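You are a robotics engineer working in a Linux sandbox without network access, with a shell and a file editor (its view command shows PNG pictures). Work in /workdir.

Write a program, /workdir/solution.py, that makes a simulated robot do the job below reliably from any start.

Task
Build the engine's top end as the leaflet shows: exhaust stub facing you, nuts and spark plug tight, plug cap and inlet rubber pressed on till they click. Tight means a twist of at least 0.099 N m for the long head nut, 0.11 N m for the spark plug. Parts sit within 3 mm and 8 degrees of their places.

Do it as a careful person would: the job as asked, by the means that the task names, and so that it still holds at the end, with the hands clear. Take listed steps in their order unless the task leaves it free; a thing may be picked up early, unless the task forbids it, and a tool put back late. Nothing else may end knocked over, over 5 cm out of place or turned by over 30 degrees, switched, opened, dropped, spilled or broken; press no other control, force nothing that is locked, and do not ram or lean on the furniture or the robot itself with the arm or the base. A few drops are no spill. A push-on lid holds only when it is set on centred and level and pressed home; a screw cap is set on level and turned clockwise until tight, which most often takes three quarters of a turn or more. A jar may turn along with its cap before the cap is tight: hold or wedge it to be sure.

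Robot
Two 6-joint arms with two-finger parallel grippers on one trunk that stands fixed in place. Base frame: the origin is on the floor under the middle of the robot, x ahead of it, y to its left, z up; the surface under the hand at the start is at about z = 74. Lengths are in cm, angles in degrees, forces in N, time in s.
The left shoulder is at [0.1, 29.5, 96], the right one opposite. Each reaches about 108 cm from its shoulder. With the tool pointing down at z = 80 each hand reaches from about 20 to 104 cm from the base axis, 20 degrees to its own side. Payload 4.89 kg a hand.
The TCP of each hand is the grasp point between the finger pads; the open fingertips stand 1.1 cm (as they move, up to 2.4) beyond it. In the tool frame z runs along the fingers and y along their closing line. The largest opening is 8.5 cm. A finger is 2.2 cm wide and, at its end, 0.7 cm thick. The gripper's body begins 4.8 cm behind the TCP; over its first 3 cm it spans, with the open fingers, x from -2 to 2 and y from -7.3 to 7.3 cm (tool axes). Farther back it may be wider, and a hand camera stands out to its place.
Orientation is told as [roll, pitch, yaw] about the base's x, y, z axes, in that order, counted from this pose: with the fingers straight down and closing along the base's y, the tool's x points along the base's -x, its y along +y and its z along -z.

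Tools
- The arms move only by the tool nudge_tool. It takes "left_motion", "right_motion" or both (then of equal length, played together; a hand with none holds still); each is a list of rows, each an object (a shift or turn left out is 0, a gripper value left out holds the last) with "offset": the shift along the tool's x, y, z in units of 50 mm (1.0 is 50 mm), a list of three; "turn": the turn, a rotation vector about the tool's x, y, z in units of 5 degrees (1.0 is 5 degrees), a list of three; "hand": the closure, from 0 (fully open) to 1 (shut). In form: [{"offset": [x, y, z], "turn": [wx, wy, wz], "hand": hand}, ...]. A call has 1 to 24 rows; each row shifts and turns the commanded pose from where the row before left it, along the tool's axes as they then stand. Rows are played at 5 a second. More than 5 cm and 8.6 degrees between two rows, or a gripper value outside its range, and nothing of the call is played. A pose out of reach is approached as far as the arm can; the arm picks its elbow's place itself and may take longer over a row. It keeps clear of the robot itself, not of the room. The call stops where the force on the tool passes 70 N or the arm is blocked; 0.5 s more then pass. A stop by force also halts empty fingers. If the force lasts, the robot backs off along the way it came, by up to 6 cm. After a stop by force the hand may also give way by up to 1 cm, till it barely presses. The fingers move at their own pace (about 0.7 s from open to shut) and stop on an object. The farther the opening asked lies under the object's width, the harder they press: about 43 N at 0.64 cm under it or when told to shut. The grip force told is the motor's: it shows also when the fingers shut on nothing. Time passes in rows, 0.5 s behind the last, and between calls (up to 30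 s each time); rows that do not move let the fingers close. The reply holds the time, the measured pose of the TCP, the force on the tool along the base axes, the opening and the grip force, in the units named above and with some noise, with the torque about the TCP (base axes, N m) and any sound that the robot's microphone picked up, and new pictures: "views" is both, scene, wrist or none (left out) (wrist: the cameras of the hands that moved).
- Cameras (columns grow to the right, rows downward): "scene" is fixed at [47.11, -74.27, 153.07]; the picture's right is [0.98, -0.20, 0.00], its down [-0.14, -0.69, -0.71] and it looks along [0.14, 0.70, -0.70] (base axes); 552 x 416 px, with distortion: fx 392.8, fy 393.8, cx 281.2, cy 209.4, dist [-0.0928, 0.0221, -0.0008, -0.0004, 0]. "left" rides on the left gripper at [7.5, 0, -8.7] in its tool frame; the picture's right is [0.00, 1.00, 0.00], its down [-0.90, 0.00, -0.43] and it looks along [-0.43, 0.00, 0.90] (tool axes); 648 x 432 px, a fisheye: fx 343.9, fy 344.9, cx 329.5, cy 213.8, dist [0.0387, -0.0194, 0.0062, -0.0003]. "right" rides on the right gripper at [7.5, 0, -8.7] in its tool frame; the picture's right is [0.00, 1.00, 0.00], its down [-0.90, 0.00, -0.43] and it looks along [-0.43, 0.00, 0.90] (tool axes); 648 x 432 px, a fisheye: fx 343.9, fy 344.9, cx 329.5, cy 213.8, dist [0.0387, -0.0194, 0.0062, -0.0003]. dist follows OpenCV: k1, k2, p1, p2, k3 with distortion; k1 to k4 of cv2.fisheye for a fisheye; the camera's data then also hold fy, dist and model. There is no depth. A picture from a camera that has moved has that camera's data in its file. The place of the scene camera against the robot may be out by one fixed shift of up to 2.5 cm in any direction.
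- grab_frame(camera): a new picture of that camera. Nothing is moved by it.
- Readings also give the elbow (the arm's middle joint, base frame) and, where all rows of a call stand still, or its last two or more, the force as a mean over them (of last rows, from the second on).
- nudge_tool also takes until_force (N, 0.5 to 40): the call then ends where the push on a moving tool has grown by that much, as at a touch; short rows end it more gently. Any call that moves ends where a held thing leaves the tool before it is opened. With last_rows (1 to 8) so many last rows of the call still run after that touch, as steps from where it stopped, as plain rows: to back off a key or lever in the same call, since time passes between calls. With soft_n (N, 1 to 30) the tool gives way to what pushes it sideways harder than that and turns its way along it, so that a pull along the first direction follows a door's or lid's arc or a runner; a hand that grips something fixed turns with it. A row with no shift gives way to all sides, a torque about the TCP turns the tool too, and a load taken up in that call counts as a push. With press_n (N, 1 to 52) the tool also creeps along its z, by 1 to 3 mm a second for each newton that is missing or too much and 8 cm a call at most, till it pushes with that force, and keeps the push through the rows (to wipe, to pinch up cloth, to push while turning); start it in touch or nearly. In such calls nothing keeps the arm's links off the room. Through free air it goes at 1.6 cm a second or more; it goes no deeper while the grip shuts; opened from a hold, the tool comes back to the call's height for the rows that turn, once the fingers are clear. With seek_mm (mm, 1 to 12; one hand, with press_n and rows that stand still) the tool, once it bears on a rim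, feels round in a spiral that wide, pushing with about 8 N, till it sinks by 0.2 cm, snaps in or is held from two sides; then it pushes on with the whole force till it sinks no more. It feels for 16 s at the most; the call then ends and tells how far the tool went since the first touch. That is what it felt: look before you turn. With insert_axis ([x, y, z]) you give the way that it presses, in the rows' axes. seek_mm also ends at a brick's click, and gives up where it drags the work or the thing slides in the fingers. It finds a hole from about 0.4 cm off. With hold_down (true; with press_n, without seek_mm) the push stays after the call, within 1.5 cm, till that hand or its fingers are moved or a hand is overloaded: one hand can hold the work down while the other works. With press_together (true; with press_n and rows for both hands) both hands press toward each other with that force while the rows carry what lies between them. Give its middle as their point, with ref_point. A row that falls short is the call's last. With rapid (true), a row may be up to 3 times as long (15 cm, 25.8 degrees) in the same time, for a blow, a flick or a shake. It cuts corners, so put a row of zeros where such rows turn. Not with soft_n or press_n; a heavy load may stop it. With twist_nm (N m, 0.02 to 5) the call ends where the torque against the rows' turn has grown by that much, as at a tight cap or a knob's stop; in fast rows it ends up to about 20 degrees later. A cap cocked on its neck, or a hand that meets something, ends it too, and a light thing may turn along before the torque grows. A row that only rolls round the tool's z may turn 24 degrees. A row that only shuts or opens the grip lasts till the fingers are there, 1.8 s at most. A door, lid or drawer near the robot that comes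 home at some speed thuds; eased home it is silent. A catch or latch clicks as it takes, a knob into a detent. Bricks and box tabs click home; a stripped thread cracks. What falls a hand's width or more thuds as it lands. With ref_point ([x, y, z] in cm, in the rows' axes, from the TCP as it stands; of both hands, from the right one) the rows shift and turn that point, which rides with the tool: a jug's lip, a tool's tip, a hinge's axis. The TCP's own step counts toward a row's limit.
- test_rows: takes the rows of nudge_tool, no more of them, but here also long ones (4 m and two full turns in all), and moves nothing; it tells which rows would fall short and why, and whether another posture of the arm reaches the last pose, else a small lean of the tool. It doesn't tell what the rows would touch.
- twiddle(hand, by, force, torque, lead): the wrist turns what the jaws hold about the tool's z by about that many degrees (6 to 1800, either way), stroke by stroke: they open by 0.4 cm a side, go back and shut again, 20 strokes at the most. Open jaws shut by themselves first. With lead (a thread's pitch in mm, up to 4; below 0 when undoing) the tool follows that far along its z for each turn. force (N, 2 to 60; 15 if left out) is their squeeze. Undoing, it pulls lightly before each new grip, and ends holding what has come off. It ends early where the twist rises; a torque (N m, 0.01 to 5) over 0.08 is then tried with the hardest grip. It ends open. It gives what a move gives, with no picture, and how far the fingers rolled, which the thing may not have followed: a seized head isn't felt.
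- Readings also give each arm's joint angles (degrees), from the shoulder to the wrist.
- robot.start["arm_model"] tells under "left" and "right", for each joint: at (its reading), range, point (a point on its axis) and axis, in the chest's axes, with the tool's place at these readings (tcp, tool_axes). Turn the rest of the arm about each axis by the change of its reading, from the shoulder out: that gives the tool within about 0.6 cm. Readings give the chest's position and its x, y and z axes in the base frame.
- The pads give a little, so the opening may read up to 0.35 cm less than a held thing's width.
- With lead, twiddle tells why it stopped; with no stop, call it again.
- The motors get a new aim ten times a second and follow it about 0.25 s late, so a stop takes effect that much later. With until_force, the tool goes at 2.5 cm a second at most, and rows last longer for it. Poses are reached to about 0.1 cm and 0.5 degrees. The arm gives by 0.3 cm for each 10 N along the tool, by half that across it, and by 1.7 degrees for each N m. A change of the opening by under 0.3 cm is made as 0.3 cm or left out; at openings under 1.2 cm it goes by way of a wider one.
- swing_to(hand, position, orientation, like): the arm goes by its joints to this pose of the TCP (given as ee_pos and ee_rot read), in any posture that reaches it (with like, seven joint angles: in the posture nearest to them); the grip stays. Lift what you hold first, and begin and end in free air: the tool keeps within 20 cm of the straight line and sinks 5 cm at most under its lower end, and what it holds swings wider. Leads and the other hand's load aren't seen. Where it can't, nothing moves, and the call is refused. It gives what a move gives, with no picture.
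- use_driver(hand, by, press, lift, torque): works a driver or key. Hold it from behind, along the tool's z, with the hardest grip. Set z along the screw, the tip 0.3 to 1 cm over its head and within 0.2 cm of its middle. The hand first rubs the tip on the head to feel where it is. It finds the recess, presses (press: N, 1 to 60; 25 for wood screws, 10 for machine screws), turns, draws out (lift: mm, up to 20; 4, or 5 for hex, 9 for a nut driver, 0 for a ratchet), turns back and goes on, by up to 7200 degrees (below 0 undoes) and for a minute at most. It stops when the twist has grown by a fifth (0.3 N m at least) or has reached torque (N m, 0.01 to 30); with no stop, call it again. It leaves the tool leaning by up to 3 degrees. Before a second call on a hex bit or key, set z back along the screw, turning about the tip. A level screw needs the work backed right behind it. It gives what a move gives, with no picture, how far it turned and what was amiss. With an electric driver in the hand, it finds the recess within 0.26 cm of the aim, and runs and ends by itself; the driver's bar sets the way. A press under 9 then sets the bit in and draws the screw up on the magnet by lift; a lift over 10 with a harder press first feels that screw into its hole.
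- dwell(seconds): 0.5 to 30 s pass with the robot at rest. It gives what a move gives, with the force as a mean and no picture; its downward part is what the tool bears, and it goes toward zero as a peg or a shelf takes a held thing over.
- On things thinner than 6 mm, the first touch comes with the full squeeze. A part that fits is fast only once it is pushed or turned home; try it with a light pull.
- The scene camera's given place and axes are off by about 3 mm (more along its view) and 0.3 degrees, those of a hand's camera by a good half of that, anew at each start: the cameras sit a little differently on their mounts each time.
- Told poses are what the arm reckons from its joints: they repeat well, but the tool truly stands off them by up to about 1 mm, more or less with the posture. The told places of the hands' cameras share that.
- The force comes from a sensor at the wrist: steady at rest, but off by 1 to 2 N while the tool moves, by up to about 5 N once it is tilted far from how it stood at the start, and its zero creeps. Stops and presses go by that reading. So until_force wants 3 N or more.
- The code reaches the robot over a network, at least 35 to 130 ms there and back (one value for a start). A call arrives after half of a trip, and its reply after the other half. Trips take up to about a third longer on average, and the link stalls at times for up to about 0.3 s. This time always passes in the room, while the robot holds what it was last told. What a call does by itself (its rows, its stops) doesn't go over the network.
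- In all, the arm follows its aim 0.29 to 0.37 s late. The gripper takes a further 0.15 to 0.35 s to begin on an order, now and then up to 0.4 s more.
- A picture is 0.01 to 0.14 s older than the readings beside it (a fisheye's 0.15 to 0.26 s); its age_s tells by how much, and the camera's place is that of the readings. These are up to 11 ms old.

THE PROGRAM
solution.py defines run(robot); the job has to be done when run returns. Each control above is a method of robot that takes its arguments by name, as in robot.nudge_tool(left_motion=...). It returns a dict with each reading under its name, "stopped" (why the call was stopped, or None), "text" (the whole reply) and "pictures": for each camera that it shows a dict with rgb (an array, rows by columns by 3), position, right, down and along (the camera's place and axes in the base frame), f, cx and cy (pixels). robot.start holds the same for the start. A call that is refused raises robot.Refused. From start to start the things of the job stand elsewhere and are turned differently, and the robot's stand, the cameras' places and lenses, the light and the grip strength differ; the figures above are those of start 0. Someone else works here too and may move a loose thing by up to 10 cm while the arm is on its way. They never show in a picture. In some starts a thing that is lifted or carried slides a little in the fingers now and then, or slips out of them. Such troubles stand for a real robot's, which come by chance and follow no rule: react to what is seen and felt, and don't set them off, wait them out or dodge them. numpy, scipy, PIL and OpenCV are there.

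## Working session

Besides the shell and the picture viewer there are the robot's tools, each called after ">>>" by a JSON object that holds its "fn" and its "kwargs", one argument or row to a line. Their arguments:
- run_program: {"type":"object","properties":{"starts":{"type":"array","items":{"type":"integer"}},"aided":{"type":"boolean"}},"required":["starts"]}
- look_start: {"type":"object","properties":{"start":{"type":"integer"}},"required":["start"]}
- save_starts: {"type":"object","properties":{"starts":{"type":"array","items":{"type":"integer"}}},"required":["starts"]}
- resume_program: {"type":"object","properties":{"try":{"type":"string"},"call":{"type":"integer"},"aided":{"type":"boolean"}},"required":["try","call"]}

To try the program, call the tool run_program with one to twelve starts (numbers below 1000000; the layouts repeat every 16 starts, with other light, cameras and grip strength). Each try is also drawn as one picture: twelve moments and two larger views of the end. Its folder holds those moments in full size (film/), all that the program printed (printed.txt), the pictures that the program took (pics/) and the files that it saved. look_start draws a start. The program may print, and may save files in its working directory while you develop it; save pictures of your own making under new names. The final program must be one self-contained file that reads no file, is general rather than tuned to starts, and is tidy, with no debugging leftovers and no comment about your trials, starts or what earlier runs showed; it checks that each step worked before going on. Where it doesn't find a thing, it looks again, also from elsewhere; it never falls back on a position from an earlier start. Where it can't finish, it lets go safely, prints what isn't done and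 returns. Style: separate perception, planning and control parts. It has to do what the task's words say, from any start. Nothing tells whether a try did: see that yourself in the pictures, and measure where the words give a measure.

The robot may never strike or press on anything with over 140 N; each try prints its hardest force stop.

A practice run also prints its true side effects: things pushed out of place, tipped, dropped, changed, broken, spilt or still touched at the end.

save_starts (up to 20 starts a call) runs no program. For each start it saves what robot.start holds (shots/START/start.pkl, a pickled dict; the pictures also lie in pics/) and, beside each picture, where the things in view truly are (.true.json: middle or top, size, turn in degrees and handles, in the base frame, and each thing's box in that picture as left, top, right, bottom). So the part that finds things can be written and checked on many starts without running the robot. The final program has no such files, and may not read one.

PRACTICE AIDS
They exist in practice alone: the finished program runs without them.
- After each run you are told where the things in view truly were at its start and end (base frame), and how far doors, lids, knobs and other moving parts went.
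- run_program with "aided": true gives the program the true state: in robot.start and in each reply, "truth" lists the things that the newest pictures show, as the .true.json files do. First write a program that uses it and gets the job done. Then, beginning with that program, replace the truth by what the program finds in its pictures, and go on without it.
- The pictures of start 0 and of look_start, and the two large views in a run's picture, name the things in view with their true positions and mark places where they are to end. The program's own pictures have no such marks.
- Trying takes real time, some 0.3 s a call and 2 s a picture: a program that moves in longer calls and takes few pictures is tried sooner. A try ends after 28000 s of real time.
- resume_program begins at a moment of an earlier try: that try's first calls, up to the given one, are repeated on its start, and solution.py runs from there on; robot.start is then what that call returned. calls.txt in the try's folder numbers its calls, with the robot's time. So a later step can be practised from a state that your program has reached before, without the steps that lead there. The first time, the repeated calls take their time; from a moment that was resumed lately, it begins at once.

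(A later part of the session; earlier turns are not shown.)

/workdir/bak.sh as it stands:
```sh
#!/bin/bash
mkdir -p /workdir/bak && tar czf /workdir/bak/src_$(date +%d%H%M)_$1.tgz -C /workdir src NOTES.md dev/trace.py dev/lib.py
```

```bash
cd /workdir && cat src/f_control.py src/g_scout.py
```

```text
# ======================================================================================
# Control: the link to the robot, one arm with its gripper and camera, and both arms
# ======================================================================================

class Setback(Exception):
    """A step did not go as it was meant to."""


class Link:
    """Calls the robot, keeps its newest readings and counts the clicks that it hears."""

    def __init__(self, robot):
        self.robot, self.readings, self.clicks = robot, dict(robot.start), 0

    def call(self, name, **arguments):
        try:
            reply = getattr(self.robot, name)(**arguments)
        except self.robot.Refused as refusal:
            raise Setback(f'{name} was refused: {refusal}') from None
        self.readings.update(reply)
        heard = ' '.join(line for line in reply['text'].splitlines() if line.startswith('heard'))
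        self.clicks += 'snap' in heard or 'click' in heard
        return reply


@dataclass
class Load:
    kind: Kind
    grip: Grip        # how and where it was taken
    hold: np.ndarray  # its pose in the tool frame
    width: float


class Arm:
    ROWS = 24

    def __init__(self, link, side):
        self.link, self.side = link, side
        start = link.readings
        chest = pose(start['chest position'], np.array(start['chest axes']).T)
        self.kinematics = Kinematics(start['arm_model'][side], chest)
        shoulder = self.kinematics.points[0]
        self.parked = self.kinematics.solve(pose(shoulder * [1, 1.1, 1] + (38, 0, 16)) @ DOWN)[0]
        self.mount = CAMERA_MOUNT
        self.aim = self.tool
        self.load = None

    def reading(self, name):
        return np.array(self.link.readings[f'{self.side}_{name}'], float)

    @property
    def tool(self):
        spin = Rotation.from_euler('xyz', self.reading('ee_rot'), degrees=True).as_matrix()
        return pose(self.reading('ee_pos'), spin) @ DOWN

    @property
    def joints(self):
        return self.reading('joint angles')[self.kinematics.real]

    @property
    def width(self):
        return float(self.reading('width'))

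    @property
    def force(self):
        return self.reading('contact_force')

    def grips(self, width, widest=0.0):
        """Whether the jaws bear on something about this wide, or up to `widest`."""
        play = 0.33 + 0.04 * width
        return width - play < self.width < max(width, widest) + play and self.reading('grasp_force') > 2

    @staticmethod
    def closure(width):
        return float(np.interp(width, [0, 0.83, 1.73, 2.52, 4.25, 6.44, 8.53], [1, 0.9, 0.8, 0.7, 0.5, 0.25, 0]))

    @staticmethod
    def row(start, end):
        step = inverse(start) @ end
        spin = Rotation.from_matrix(step[:3, :3]).as_rotvec(degrees=True)
        return {'offset': (step[:3, 3] / 5).round(8).tolist(), 'turn': (spin / 5).round(8).tolist()}

    def rows(self, tools):
        return [self.row(start, end) for start, end in zip([self.aim, *tools], tools)]

    def play(self, rows, **options):
        """Plays rows until they are through or the robot stops; gives the last reply."""
        reply = None
        for first in range(0, len(rows), self.ROWS):
            batch = rows[first:first + self.ROWS]
            reply = self.link.call('nudge_tool', **{f'{self.side}_motion': batch}, **options)
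            for row in batch:
                spin = Rotation.from_rotvec(5 * np.array(row.get('turn', (0, 0, 0))), degrees=True).as_matrix()
                self.aim = self.aim @ pose(5 * np.array(row.get('offset', (0, 0, 0))), spin)
            if reply['stopped'] or 'press_n' in options:
                self.aim = self.tool
                break
        return reply

    def trim(self):
        """Draws the reckoned aim toward the measured pose; for a tool that is at rest in free air."""
        distance, angle = gap(self.aim, self.tool)
        self.aim = blend(self.aim, self.tool, 1.0 if distance > 0.2 or angle > 0.5 else 0.35)

    @staticmethod
    def steps(start, target, step, spin=7.5):
        distance, angle = gap(start, target)
        count = max(1, math.ceil(distance / step), math.ceil(angle / spin))
        return [blend(start, target, (k + 1) / count) for k in range(count)]

    def slide(self, *targets, step=1.5, **options):
        """Goes straight from pose to pose; gives the reply."""
        tools = [self.aim]
        for target in targets:
            tools += self.steps(tools[-1], target, step)
        return self.play(self.rows(tools[1:]), **options)

    def settle(self, target, within=0.05, tries=3):
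        """Comes down onto a pose, anew if the joints, which stick a little, leave the tool beside it."""
        self.slide(target)
        for _ in range(tries):
            self.trim()
            if flat_distance(self.tool[:3, 3], target[:3, 3]) < within and gap(self.tool, target)[0] < 0.12:
                break
            self.slide(moved(target, 0.4 * Z), target)

    def follow(self, route, target, width=None):
        """Goes through the postures of a route and on to the pose `target`; jaws close first, or open last."""
        self.trim()
        tools = [self.aim]
        for start, end in zip(route, route[1:]):
            fine = self.kinematics.tools(np.linspace(start, end, 60))
            distance, angle = np.sum([gap(a, b) for a, b in zip(fine, fine[1:])], 0)
            count = math.ceil(max(distance / 3.6, angle / 6.5, np.abs(end - start)[:3].max() / 6)) + 1
            shares = np.cumsum(np.r_[0.5, np.ones(count - 1), 0.5]) / count
            for tool in self.kinematics.tools(start + shares[:, None] * (end - start)):
                tools += self.steps(tools[-1], tool, 4.8, 8.4)
        rows = self.rows(tools[1:] + self.steps(tools[-1], target, 4.8, 8.4))
        if width is not None and width < self.width:
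            rows[0]['hand'] = self.closure(width)
        elif width is not None:
            rows.append({'hand': self.closure(width)})
        reply = self.play(rows)
        self.trim()
        if not reply['stopped'] and 0.4 < gap(self.tool, target)[0] < 2:
            reply = self.slide(target)
        if reply['stopped'] or gap(self.tool, target)[0] > 1:
            raise Setback(f'the {self.side} arm did not get through ({reply["stopped"]})')

    def set_width(self, width):
        return self.play([{'hand': self.closure(width)}, {}])

    def press(self, force, rows=8, **options):
        """Pushes straight down; gives the reply."""
        return self.play([{}] * rows, press_n=force, insert_axis=(self.tool[:3, :3].T @ -Z).tolist(), **options)

    def wait(self, seconds=0.5):
        return self.link.call('dwell', seconds=seconds)

    def twist(self, point):
        """The torque on the tool about the upright through a point."""
        return float(self.reading('wrist_torque')[2] + np.cross((self.tool[:3, 3] - point) / 100, self.force)[2])

    def look(self):
        """A picture taken at rest."""
        self.wait()
        picture = self.link.call('grab_frame', camera=self.side)['pictures'][self.side]
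        axes = nearest_rotation(np.array([picture['right'], picture['down'], picture['along']]).T)
        tool = pose(self.reading('ee_pos'), axes @ CAMERA_MOUNT[:3, :3].T)
        return View(picture, tool @ self.mount, tool, self.width)


class Crew:
    """Moves the two arms among the things on the table: one at a time, while the other is parked."""

    def __init__(self, link, world):
        self.link, self.world = link, world
        self.arms = [Arm(link, side) for side in ('left', 'right')]

    def other(self, arm):
        return self.arms[arm is self.arms[0]]

    def planner(self, arm, widths, things, floor=None, parking=False):
        other = self.other(arm)
        centres, radii = other.kinematics.body(other.joints if parking else other.parked, hand_spheres(FULL_OPENING)[-4:])
        placed = [(thing.kind.shape, thing.pose) for thing in things]
        return Planner(arm.kinematics, np.vstack([hand_spheres(width) for width in widths]),
                       Obstacles(floor or self.world.table, placed, centres[0], radii + 2))

    def planners(self, arm, without=()):
        """Gives planners for some openings among the large things, or among the small ones."""
        things = [thing for thing in self.world.things if thing not in without]
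        return lambda widths, small: self.planner(arm, widths, [thing for thing in things if thing.small == small],
                                                  self.world.table - 10 * small)

    def travel(self, arm, tools, width=None, floor=None, parking=False):
        """Goes to the first of these tool poses to which there is a free way, and gives its index."""
        if not parking:
            self.park(self.other(arm))
        planner = self.planner(arm, [min(arm.width, width or arm.width)], self.world.things, floor, parking)
        if arm.load:
            planner.hand = np.vstack([planner.hand, load_spheres(arm.load.kind, arm.load.hold)])
        for index, tool in enumerate(itertools.islice(tools, 6)):
            route = planner.route(arm.joints, arm.kinematics.solve(tool)[0])
            if route:
                arm.follow(route, tool, width)
                return index
        raise Setback(f'the {arm.side} arm has no free way')

    def park(self, arm):
        if np.abs(arm.joints - arm.parked).max() > 3:
            self.travel(arm, arm.kinematics.tools(arm.parked), parking=True)


# ======================================================================================
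# Control: taking the pictures that perception needs
# ======================================================================================

TABLE = 74.0
STOCK = {ENGINE: 1, LEAFLET: 1, BOARD: 1, RACK: 1, BARREL: 1, HEAD: 1, GREEN: 1, COPPER: 1,
         RUBBER: 1, CAP: 1, NUT: 4, PLUG: 1, WASHER: 4, DOWEL: 2}


class Scout:
    """Looks for things with the hand cameras and keeps the world up to date."""

    AREA = (-34, -68), (34, 52)
    OUTLOOKS = {'left': [((-16, 0), (-26, 4)), ((14, 4), (8, 14)), ((6, 26), (0, 30)), ((-16, 26), (-24, 28))],
                'right': [((-16, -16), (-24, -18)), ((14, -10), (8, -20)), ((8, -40), (0, -42)), ((-16, -40), (-24, -42))]}

    def __init__(self, crew):
        self.crew, self.world = crew, crew.world
        self.guesses, self.blanks = [], []
        self.surveys = 0

    def view_from(self, arm, target, eyes, costs, floor=None):
        planner = self.crew.planner(arm, [FULL_OPENING], self.world.things, floor)
        tools = vantages(planner, arm.mount, arm.joints, target, eyes, costs, self.world.relief())
        self.crew.travel(arm, tools, FULL_OPENING, floor)
        return arm.look()

    def close_views(self, arm, target, distance, taken=()):
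        """Two views of a point from different sides."""
        views = []
        for _ in range(2):
            views.append(self.view_from(arm, target, *close_eyes(target, distance, [*taken, *views])))
        return views

    def overviews(self, middle):
        """Views from high up that cover the table round `middle`; each survey takes them from other places."""
        aside = 9 * min(self.surveys, 1) * level(130 * self.surveys)
        offsets = lattice(15, 5, (-3, 0, 4))
        self.surveys += 1
        views = []
        for arm in self.crew.arms:
            for target, eye in self.OUTLOOKS[arm.side]:
                with contextlib.suppress(Setback):
                    views.append((arm, self.view_from(arm, middle + (*target, 0), middle + (*eye, 40) + aside + offsets,
                                                      np.linalg.norm(offsets, axis=1) / 12, self.world.table + 27.5)))
        return views

    def begin(self):
        """Measures the cameras' seats and finds the crankcase, and then all else."""
        views = [(arm, arm.look()) for arm in self.crew.arms]
        middle = np.r_[np.mean([arm.kinematics.points[0][:2] for arm in self.crew.arms], 0) + (68, 0), self.world.table]
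        engines = detect(ENGINE, Mosaic([view for _, view in views], middle[:2] - 33, middle[:2] + 33, self.world.table), self.world, 1)
        if engines and engines[0].belief > 0.05:
            middle = engines[0].pose[:3, 3]
        for _ in range(3):
            views += self.overviews(middle)
            for arm in self.crew.arms:
                own = [view for bearer, view in views if bearer is arm]
                arm.mount = measure_mount([view for view in own if view.width > FULL_OPENING - 0.2] or own)
                for view in own:
                    view.seat(arm.mount)
            self.take_stock([view for _, view in views], middle, STOCK)
            if self.world.loose(ENGINE):
                return
        raise Setback('the crankcase was not found')

    def take_stock(self, views, middle, kinds):
        """Finds anew the loose things of these kinds; the less likely finds are kept as guesses."""
        world = self.world
        world.things = [thing for thing in world.things if thing.fitted or thing.kind not in kinds]
        self.guesses = [thing for thing in self.guesses if thing.kind not in kinds]
        mosaic = Mosaic(views, *(middle[:2] + self.AREA), world.table)
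        world.outline = mosaic.table_outline(world.table)
        for kind in kinds:
            wanted = STOCK[kind] - sum(thing.kind is kind for thing in world.things)
            found = detect(kind, mosaic, world, wanted + (4 if kind.radius or kind is WASHER else 1)) if wanted > 0 else []
            for thing in found:
                thing.contrast *= 0.4 ** sum(other is kind and flat_distance(spot, thing.middle) < 1.2 for other, spot in self.blanks)
                if not kind.height:
                    thing.pose = upright((*thing.pose[:2, 3], world.table), heading(thing.pose[:3, 0]))
            found = sorted((thing for thing in found if thing.belief > 0.04), key=lambda thing: -thing.belief)
            world.things += found[:wanted]
            self.guesses += found[wanted:]

    def candidates(self, kind):
        """Loose things that may be of this kind, the likeliest first; looks again if none is known."""
        guesses = [thing for thing in self.guesses if thing.kind is kind and thing.belief > 0.1]
        if guesses and not self.world.loose(kind):
            self.guesses.remove(guesses[0])
            self.world.things.append(guesses[0])
        if not self.world.loose(kind):
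            middle = self.world.engine[:3, 3]
            self.take_stock([view for _, view in self.overviews(middle)], middle, [kind for kind in STOCK if kind.height])
        if not self.world.loose(kind):
            raise Setback(f'no {kind.name} was found')
        return sorted(self.world.loose(kind), key=lambda thing: -thing.belief)

    def close_up(self, arm, thing):
        """Looks closely at a thing, or for it nearby if it has been moved; gives it as it is now."""
        world, views = self.world, []
        for _ in range(4):
            views += self.close_views(arm, thing.middle, (19 if thing.small else 25) + 3 * len(views), views)
            world.things.remove(thing)
            mosaic = Mosaic(views, thing.middle[:2] - 17, thing.middle[:2] + 17, world.table)
            found = min(filter(is_sure, detect(thing.kind, mosaic, world, 3)), default=None,
                        key=lambda other: flat_distance(other.middle, thing.middle) - 30 * other.belief)
            if not found and len(views) > 2:
                self.blanks.append((thing.kind, thing.middle))
                break
            world.things.append(found or thing)
            if found and flat_distance(found.middle, thing.middle) < 2.5:
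                return found
            if found:
                thing, views = found, []
        raise Setback(f'the {thing.kind.name} is not where it seemed to be')
```

```bash
cd /workdir && cat src/h_job.py; cat dev/trace.py; cat build.py
```

```text
# ======================================================================================
# Control: handling one part
# ======================================================================================

class Handler:
    """Takes parts up, sets them on the crankcase and puts them down."""

    def __init__(self, crew):
        self.crew, self.world = crew, crew.world
        self.failures = []

    def come_to(self, arm, tool, back, slack=0.35):
        """Brings the open fingers from above down to a pose; draws back if they meet something."""
        way = way_out(tool, back)
        arm.settle(moved(way[2], 1.2 * back))
        for _ in range(2):
            if not arm.slide(way[2], tool, step=0.35, until_force=5)['stopped'] or gap(arm.tool, tool)[0] < slack:
                return
        self.failures.append(tool)
        arm.slide(*way[2:])
        raise Setback('the fingers met something on their way down')

    def pick(self, arm, thing, grips):
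        """Takes a thing in the first of the grips that the hand can get to, and lifts it."""
        kind, grips = thing.kind, [grip for grip in grips if grip.opening == grips[0].opening]
        grip = grips[self.crew.travel(arm, (way_out(grip.tool, grip.back)[-1] for grip in grips), grips[0].opening)]
        fit = fit_again(thing, arm.look(), self.world)
        if fit.support < 0.55 * thing.support:
            raise Setback(f'the {kind.name} has moved')
        seen = fit.pose @ inverse(thing.pose)
        grip = replace(grip, part=seen @ grip.part, tool=seen @ grip.tool)
        self.come_to(arm, grip.tool, grip.back)
        if not kind.radius and thing.middle[2] - self.world.floor(thing.middle) < 0.3:
            arm.slide(moved(arm.aim, -0.3 * Z), step=0.05, until_force=3)
        arm.set_width(HANDLES[kind].squeeze * (0.85 if grip.span else 1))
        arm.wait()
        if not arm.grips(grip.width * (0.85 if grip.span else 1), grip.span):
            self.failures.append(grip.tool)
            arm.set_width(grip.opening)
            arm.slide(*way_out(grip.tool, grip.back)[2:])
            raise Setback(f'the fingers missed the {kind.name}')
        self.world.things.remove(thing)
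        arm.load = Load(kind, grip, moved(grip.hold, apply(inverse(arm.tool), grip.tool[:3, 3]) * [1, 0, 1]), arm.width)
        arm.slide(*way_out(arm.aim, grip.back)[1:])
        if not grip.span:
            self.check_hold(arm, arm.look())

    def check_hold(self, arm, view):
        """Finds how the part lies in the fingers now."""
        load = arm.load
        if not arm.grips(load.width):
            raise Setback(f'the {load.kind.name} slipped out')
        load.hold = fit_held(load.kind, view, load.hold).pose

    def aim_at(self, arm, place):
        """Brings the held part right above its place; gives the setting and the crankcase as seen from there."""
        load = arm.load
        for _ in range(3):
            settings = settings_for(self.crew.planners(arm), place, self.world.engine, load.hold, load.width, arm.joints)
            hovers = (setting.tool(self.world.engine, place.entry + HOVER, load.hold) for setting in settings)
            setting = settings[self.crew.travel(arm, hovers)]
            view, planned = arm.look(), load.hold
            self.check_hold(arm, view)
            engine = fit_engine([view], self.world, [(load.kind.shape, view.tool @ load.hold)]).pose
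            distance, angle = gap(planned, load.hold)
            if distance < 0.3 and angle < 4:
                arm.settle(setting.tool(engine, place.entry + 0.3, load.hold))
                return setting, engine
        raise Setback(f'the {load.kind.name} keeps sliding in the fingers')

    def lower(self, arm, place, engine):
        """Lowers the held part along its guide, feeling for the way where it catches."""
        def height():
            return (inverse(engine) @ arm.tool @ arm.load.hold)[2, 3]
        caught = None
        for _ in range(8):
            entering = height() > place.entry - 0.5
            goal = max(place.release, place.entry - 0.8) if entering else place.release
            reply = arm.slide(moved(arm.aim, (goal - height()) * Z), step=0.15 if entering else 0.4, until_force=4 if entering else 6)
            if reply['stopped'] and height() > place.release + place.slack:
                if caught is not None and caught - height() < 0.15:
                    arm.press(8, 4, seek_mm=3)
                caught = height()
            if not arm.grips(arm.load.width):
                raise Setback(f'the {place.kind.name} slipped out')
            if height() < place.release + place.slack:
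                return
        arm.slide(moved(arm.aim, (place.entry + HOVER - height()) * Z), step=0.5)
        raise Setback(f'the {place.kind.name} does not go on')

    def let_go(self, arm, opening, back):
        arm.set_width(opening)
        arm.load = None
        arm.slide(moved(arm.aim, 5 * back), step=1.0)

    def put_down(self, arm, grips):
        """Sets the held part down in the first of these grips that the hand can get to; gives the thing."""
        grip = grips[self.crew.travel(arm, (way_out(grip.tool, grip.back)[-1] for grip in grips))]
        way = way_out(grip.tool, grip.back)
        arm.slide(way[3])
        arm.slide(way[2], moved(grip.tool, -0.1 * Z), step=0.25, until_force=4)
        thing = Thing(arm.load.kind, grip.part)
        self.let_go(arm, grip.opening, grip.back)
        self.world.things.append(thing)
        return thing

    def free_places(self, arm):
        """Grips in which the held part could be set down on the bare table, within easy reach."""
        load, shoulder = arm.load, arm.kinematics.points[0]
        handy = shoulder + 65 * unit((arm.tool[:3, 3] - shoulder) * [1, 1, 0])
        spots = free_spots(self.world, handy, np.ptp(load.kind.shape.box, axis=0).max() / 2)[:30:6]
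        floor = float(self.world.floor(apply(load.grip.part, (0, 0, load.kind.height / 2))))
        return clear_grips(self.crew.planners(arm), [grip for spot in spots for grip in grips_at(spot, load.grip, floor)], arm.joints)


# ======================================================================================
# Control: pressing and screwing a part home
# ======================================================================================

class Fastener:
    """Presses and screws home the parts that sit in their places."""

    def __init__(self, crew, handler):
        self.crew, self.world, self.handler = crew, crew.world, handler

    def best_arm(self, plan):
        """The arm for which `plan` gives the cheapest options, and those options."""
        plans = [(options[0].cost, arm.side, arm, options) for arm in self.crew.arms for options in [plan(arm)] if options]
        if not plans:
            raise Setback('neither hand gets to the part')
        return min(plans)[2:]

    def come_to(self, arm, options, tool_of, opening, slack=0.35):
        """Brings the fingers to the first option that they can get to; gives it and the shift seen from there."""
        ways = (way_out(tool_of(option), option.back)[-1] for option in options)
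        option = options[self.crew.travel(arm, ways, opening)]
        seen = fit_engine([arm.look()], self.world).pose @ inverse(self.world.engine)
        self.handler.come_to(arm, seen @ tool_of(option), option.back, slack)
        return option, seen

    def press_till_click(self, arm, forces):
        """Presses down, harder each time; tells whether something clicked."""
        clicks = self.crew.link.clicks
        for force in forces:
            if self.crew.link.clicks == clicks:
                arm.press(force)
        return self.crew.link.clicks > clicks

    def press_on_top(self, thing):
        """Presses on a part's top with the fingertips until it clicks."""
        arm, pushes = self.best_arm(lambda arm: pushes_for(self.crew.planners(arm, [thing]), thing, arm.joints))
        self.come_to(arm, pushes, lambda push: push.tool, pushes[0].opening, slack=2.0)
        clicks = self.crew.link.clicks
        arm.slide(moved(arm.aim, -2.0 * Z), step=0.2, until_force=4)
        clicked = self.crew.link.clicks > clicks or self.press_till_click(arm, (15, 30, 52))
        arm.slide(moved(arm.aim, 5 * Z))
        if not clicked:
            raise Setback(f'the {thing.kind.name} does not click')

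    def press_dowel(self, thing):
        """Takes a dowel by the end that stands out of the deck and presses it into its seat."""
        grips = shunning(seated_grips(thing), self.handler.failures)
        arm, grips = self.best_arm(lambda arm: clear_grips(self.crew.planners(arm, [thing]), grips, arm.joints))
        grips = [grip for grip in grips if grip.opening == grips[0].opening]
        grip, _ = self.come_to(arm, grips, lambda grip: grip.tool, grips[0].opening)
        arm.set_width(0)
        gripped = arm.grips(grip.width)
        if gripped:
            self.press_till_click(arm, (15, 40))
        self.handler.let_go(arm, grip.opening, grip.back)
        if not gripped:
            raise Setback('the dowel is not at the deck')

    def screw(self, thing):
        """Turns a part down its thread, stroke by stroke, until it is tight."""
        thread = THREADS[thing.kind]
        arm, strokes = self.best_arm(lambda arm: strokes_for(self.crew.planners(arm, [thing]), thing.pose, thread, arm.joints))
        stroke, seen = self.come_to(arm, strokes, lambda stroke: stroke.tool(0), thread.opening)
        try:
            Spanner(arm, replace(stroke, axis=seen @ stroke.axis), thread).turn_until_tight()
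        finally:
            self.handler.let_go(arm, thread.opening, Z)


class Spanner:
    """Uses the fingers as a spanner on a part's flats."""

    TIGHT = 0.16  # N m, well above what the job asks
    MOST_TURNS = 10

    def __init__(self, arm, stroke, thread):
        self.arm, self.stroke, self.thread = arm, stroke, thread
        self.shut, self.open = {'hand': 1.0}, {'hand': arm.closure(thread.opening)}

    def swing(self, degrees, pace=24.0):
        """Rows that take the tool round the part; only an upright tool may go fast."""
        count = math.ceil(abs(degrees) / (pace if self.stroke.upright else min(pace, 8.3)))
        return [self.arm.row(self.stroke.tool(0), self.stroke.tool(degrees / max(count, 1)))] * count

    def go_back(self):
        arm = self.arm
        arm.play([self.open] + self.swing(-self.stroke.angle_of(arm.aim)))
        arm.trim()
        arm.slide(self.stroke.tool(0))

    def twist(self):
        return self.arm.twist(self.stroke.axis[:3, 3])

    def turn_until_tight(self):
        arm, sweep = self.arm, self.stroke.sweep
        self.start_thread()
        for _ in range(round(self.MOST_TURNS * 360 / (2 * sweep))):
            rows = [self.shut] + self.swing(sweep, self.thread.pace) + [self.open] + self.swing(-sweep)
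            if arm.play(2 * rows, twist_nm=0.1)['stopped']:
                self.go_back()
                if self.tighten():
                    return
                self.go_back()
        raise Setback('the thread does not take hold')

    def start_thread(self):
        """A first slow stroke that bears lightly on the part."""
        arm = self.arm
        arm.set_width(0)
        if not arm.grips(1.08 * self.thread.flats):
            raise Setback('the fingers missed the flats')
        arm.play(arm.rows([moved(arm.aim, -0.1 * Z)]) + self.swing(self.stroke.sweep, 8.0), twist_nm=0.1)
        self.go_back()

    def tighten(self):
        """Turns on in small steps, over one flat at the most; tells whether the part bore the full twist."""
        arm, slack, twists = self.arm, self.twist(), []
        arm.set_width(0)
        for _ in range(17):
            arm.play(self.swing(4))
            twists.append(self.twist() - slack)
            if len(twists) > 1 and np.mean(twists[-2:]) > self.TIGHT:
                return True
            if len(twists) > 3 and max(twists) < 0.04 and arm.width < self.thread.flats + 0.04:
                break
        return False


# ======================================================================================
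# The job
# ======================================================================================

class Job:
    """Goes through the leaflet's steps."""

    def __init__(self, robot):
        self.world = World(TABLE)
        self.crew = Crew(Link(robot), self.world)
        self.scout = Scout(self.crew)
        self.handler = Handler(self.crew)
        self.fastener = Fastener(self.crew, self.handler)
        self.steps = list(LEAFLET_STEPS)

    def run(self):
        try:
            self.scout.begin()
            self.build()
            print('The top end is built.')
        except Setback as setback:
            print(f'Stopped: {setback}. Not done: {", ".join(place.kind.name for place in self.steps)}.')
        for arm in self.crew.arms:
            with contextlib.suppress(Setback):
                self.crew.park(arm)

    def build(self):
        while self.steps:
            self.install(self.steps[0])
            self.steps.pop(0)

    def install(self, place):
        kind, clicks = place.kind, self.crew.link.clicks
        thing = self.persist(8, lambda: self.set_on(self.fetch(place), place))
        if kind in (RUBBER, CAP) and self.crew.link.clicks == clicks:
            self.persist(3, lambda: self.fastener.press_on_top(thing))
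        if kind is DOWEL:
            self.persist(3, lambda: self.fastener.press_dowel(thing))
        if kind in THREADS:
            self.persist(3, lambda: self.fastener.screw(thing))

    def persist(self, attempts, step):
        """Tries a step until it works, with empty hands each time."""
        for left in reversed(range(attempts)):
            try:
                return step()
            except Setback as setback:
                self.free_hands()
                if not left:
                    raise
                print(f'Trying again: {setback}.')

    def free_hands(self):
        """Puts back what a hand holds; a part that has slipped out is looked for below the hand."""
        for arm in self.crew.arms:
            load = arm.load
            if load and arm.grips(load.width):
                self.handler.put_down(arm, [load.grip])
            elif load:
                arm.load = None
                below = apply(arm.tool @ load.hold, (0, 0, 0))
                self.world.things.append(Thing(load.kind, pose((*below[:2], self.world.floor(below)))))
                arm.slide(moved(arm.aim, 3 * Z))

    def plan(self, thing, place, moving=True):
        """The better arm for a thing, its grips, and whether they bring the thing straight to its place."""
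        floor, failures = float(self.world.floor(thing.middle)), self.handler.failures

        def clear(grips):
            return {arm: clear_grips(self.crew.planners(arm, [thing]), shunning(grips, failures), arm.joints) for arm in self.crew.arms}
        fitting = clear(grips_of(thing, floor))
        plans = {arm: direct_grips(self.crew.planners(arm, [thing]), grips, place, self.world.engine, arm.joints)
                 for arm, grips in fitting.items()}
        direct = any(plans.values())
        if not direct and moving and thing.kind.radius:
            plans = clear(list(moving_grips(thing, floor)))
        arm = min(plans, key=lambda arm: (plans[arm][0].cost if plans[arm] else np.inf,
                                          flat_distance(arm.kinematics.points[0], thing.middle)))
        return arm, plans[arm], direct

    def fetch(self, place):
        """Takes up a part for this place, after moving it if it lies awkwardly; gives the arm that holds it."""
        thing = self.scout.candidates(place.kind)[0]
        for _ in range(3):
            thing = self.scout.close_up(self.plan(thing, place)[0], thing)
            arm, grips, direct = self.plan(thing, place)
            if not grips:
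                thing.contrast = 0.0
                raise Setback(f'neither hand gets to the {thing.kind.name}')
            self.handler.pick(arm, thing, grips)
            if direct:
                return arm
            options = self.handler.free_places(arm)
            suited = (grip for grip in options[:24:3] if self.plan(Thing(thing.kind, grip.part), place, False)[2])
            thing = self.handler.put_down(arm, [*itertools.islice(suited, 1), *options])
        raise Setback(f'the {thing.kind.name} can only be held in the wrong way')

    def set_on(self, arm, place):
        """Brings the held part into its place and lets go of it; gives the thing."""
        kind, clicks = place.kind, self.crew.link.clicks
        setting, engine = self.handler.aim_at(arm, place)
        self.handler.lower(arm, place, engine)
        if kind in (RUBBER, CAP) and self.crew.link.clicks == clicks:
            self.fastener.press_till_click(arm, (8, 15))
        self.handler.let_go(arm, setting.opening, setting.back)
        fit = fit_on_engine(place, setting.frame, [arm.look()], self.world)
        thing = Thing(kind, self.world.engine @ shift(z=place.seat) @ setting.frame, fitted=True)
        self.world.things.append(thing)
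        return thing


def run(robot):
    Job(robot).run()


# ---- dev tracing (never part of the final program)
import pickle, time as _time, traceback
np.set_printoptions(precision=2, suppress=True, linewidth=200)
_LOG = open('log.txt', 'w'); _S = {'n': 0, 'views': 0, 'link': None, 'job': None}
def log(*a):
    t = _S['link'].readings.get('time', 0) if _S['link'] else 0
    print('%4d %6.1f' % (_S['n'], t), *a, file=_LOG, flush=True)
def _short(r):
    t = r['text']
    keep = [l for l in t.split('\n') if not any(l.startswith(k) for k in ('left_', 'right_', 'left joints', 'right joints', 'chest', 'time', 'stops'))]
    return ' | '.join(keep).replace("the force on the tool changed by as much as was asked; the commanded pose now lies on the row's line, as far along as the tool got", 'TOUCH')[:260]
_call = Link.call
def call(self, name, **kw):
    _S['link'] = self; r = _call(self, name, **kw); _S['n'] += 1
    side = 'left' if 'left_motion' in kw else 'right' if 'right_motion' in kw else None
    txt = _short(r) if name != 'grab_frame' else ''
    if side and (len(kw) > 1 or txt or any('hand' in row for row in kw[side + '_motion'])):
        log('   .', side[0], len(kw[side + '_motion']), {k: v for k, v in kw.items() if k not in (side + '_motion', 'insert_axis')} or '', np.array(r[side + '_ee_pos']), 'w', r[side + '_width'], 'g', r[side + '_grasp_force'], 'F', np.array(r[side + '_contact_force']), 'Tz', r[side + '_wrist_torque'][2], txt)
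    elif 'heard' in txt: log('   .', name, txt)
    if name == 'grab_frame': _S['pic'] = r['pictures'][kw['camera']]
    return r
Link.call = call
_look = Arm.look
def look(self):
    v = _look(self); _S['views'] += 1; v.n = _S['views']; p = _S['pic']
    d = dict(jpg=cv2.imencode('.png', np.asarray(p['rgb'], np.uint8))[1], f=p['f'], fy=p['fy'], cx=p['cx'], cy=p['cy'], dist=p['dist'], camera=v.camera, tool=v.tool, width=v.width, side=self.side)
    if _S['job']: d['world'] = [(t.kind.name, t.pose, t.fitted) for t in _S['job'].world.things]
    if self.load: d['load'] = self.load.kind.name, self.load.hold
    with open('views.pkl', 'ab') as f: pickle.dump(d, f)
    return v
Arm.look = look
def _pose(p): return '%s z%s y%.0f' % (p[:3, 3], p[:3, 2], heading(p[:3, 0]))
def _wrap(owner, name, after=None, before=None):
    f = owner[name] if isinstance(owner, dict) else getattr(owner, name)
    def g(*a, **k):
        if before: log(before(*a, **k))
        r = f(*a, **k)
        if after: log(after(r, *a, **k))
        return r
    if isinstance(owner, dict): owner[name] = g
    else: setattr(owner, name, g)
_G = globals()
_wrap(_G, 'detect', lambda r, kind, m, *a: 'detect %s v%s: ' % (kind.name, [v.n for v in m.views][-2:]) + '; '.join('%s c%.2f s%.2f%s' % (t.middle, t.contrast, t.support, ' z%.2f' % t.pose[2, 2] if kind.radius else '') for t in r))
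_wrap(_G, 'fit_again', lambda r, t, v, w: 'again v%d s%.2f/%.2f d%s' % (v.n, r.support, t.support, r.pose[:3, 3] - t.pose[:3, 3]))
_wrap(_G, 'fit_held', lambda r, k, v, h: 'held v%d s%.2f n%d d%s a%.1f' % (v.n, r.support, r.count, r.pose[:3, 3] - h[:3, 3], angle_between(r.pose[:3, 2], h[:3, 2])))
_wrap(_G, 'fit_engine', lambda r, vs, w, *a: 'engine v%d s%.2f n%d d%s y%.2f' % (vs[-1].n, r.support, r.count, r.pose[:3, 3] - w.engine[:3, 3], heading(r.pose[:3, 0])))
_wrap(_G, 'fit_on_engine', lambda r, p, f, vs, w: 'ON v%d %s s%.2f n%d off%s lean%.1f' % (vs[-1].n, p.kind.name, r.support, r.count, r.pose[:3, 3] - (*p.spot, p.seat), angle_between(r.pose[:3, 2], Z)))
_wrap(Job, 'plan', lambda r, j, t, p, *a: 'plan %s %s' % (r[0].side, ('cost %.2f lean %.0f open %.1f direct %s' % (r[1][0].cost, angle_between(r[1][0].tool[:3, 2], -Z), r[1][0].opening, r[2])) if r[1] else 'NONE'))
_wrap(Job, 'install', before=lambda j, p: '==== %s %s' % (p.kind.name, p.spot))
_wrap(Handler, 'aim_at', lambda r, h, arm, p: 'aimed lean %.0f err %s' % (angle_between(arm.tool[:3, 2], -Z), (inverse(r[1]) @ arm.tool @ arm.load.hold)[:3, 3] - (*p.spot, p.entry + .3)))
_wrap(Handler, 'lower', lambda r, h, arm, p, e: 'lowered %s' % ((inverse(e) @ arm.tool @ arm.load.hold)[:3, 3] - (*p.spot, 0)))
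_wrap(Handler, 'put_down', lambda r, *a: 'put down ' + _pose(r.pose))
_wrap(Spanner, 'twist', lambda r, s: 'twist %.3f w%.2f' % (r, s.arm.width))
_wrap(Spanner, 'tighten', lambda r, s: 'tightened %s' % r)
for _n in ('press_on_top', 'press_dowel', 'screw'): _wrap(Fastener, _n, lambda r, *a, n=_n: 'done %s %s' % (n, r), lambda *a, n=_n: '-- ' + n)
_follow = Arm.follow
def follow(self, route, target, width=None):
    try: _follow(self, route, target, width)
    except Setback: log('   route', np.array(route).round(0).tolist(), 'target', _pose(target), 'at', _pose(self.tool), self.joints); raise
Arm.follow = follow
_init = Setback.__init__
def _setback(self, *a): _init(self, *a); log('SETBACK', *a)
Setback.__init__ = _setback
def run(robot):
    t0 = _time.time(); job = _S['job'] = Job(robot)
    try: job.run()
    except Exception: log(traceback.format_exc()); print(traceback.format_exc()[-700:])
    print('calls', _S['n'], 'views', _S['views'], 'real %.0f cpu %.0f' % (_time.time() - t0, _time.process_time()))
import sys, glob
parts=sorted(glob.glob('/workdir/src/*.py'))+sys.argv[1:]
open('/workdir/solution.py','w').write(''.join(open(p).read() for p in parts))
```

```bash
cd /workdir && ./bak.sh batch1 && python3 build.py dev/trace.py && python3 -c "import solution"
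```

```text
(no output)
```

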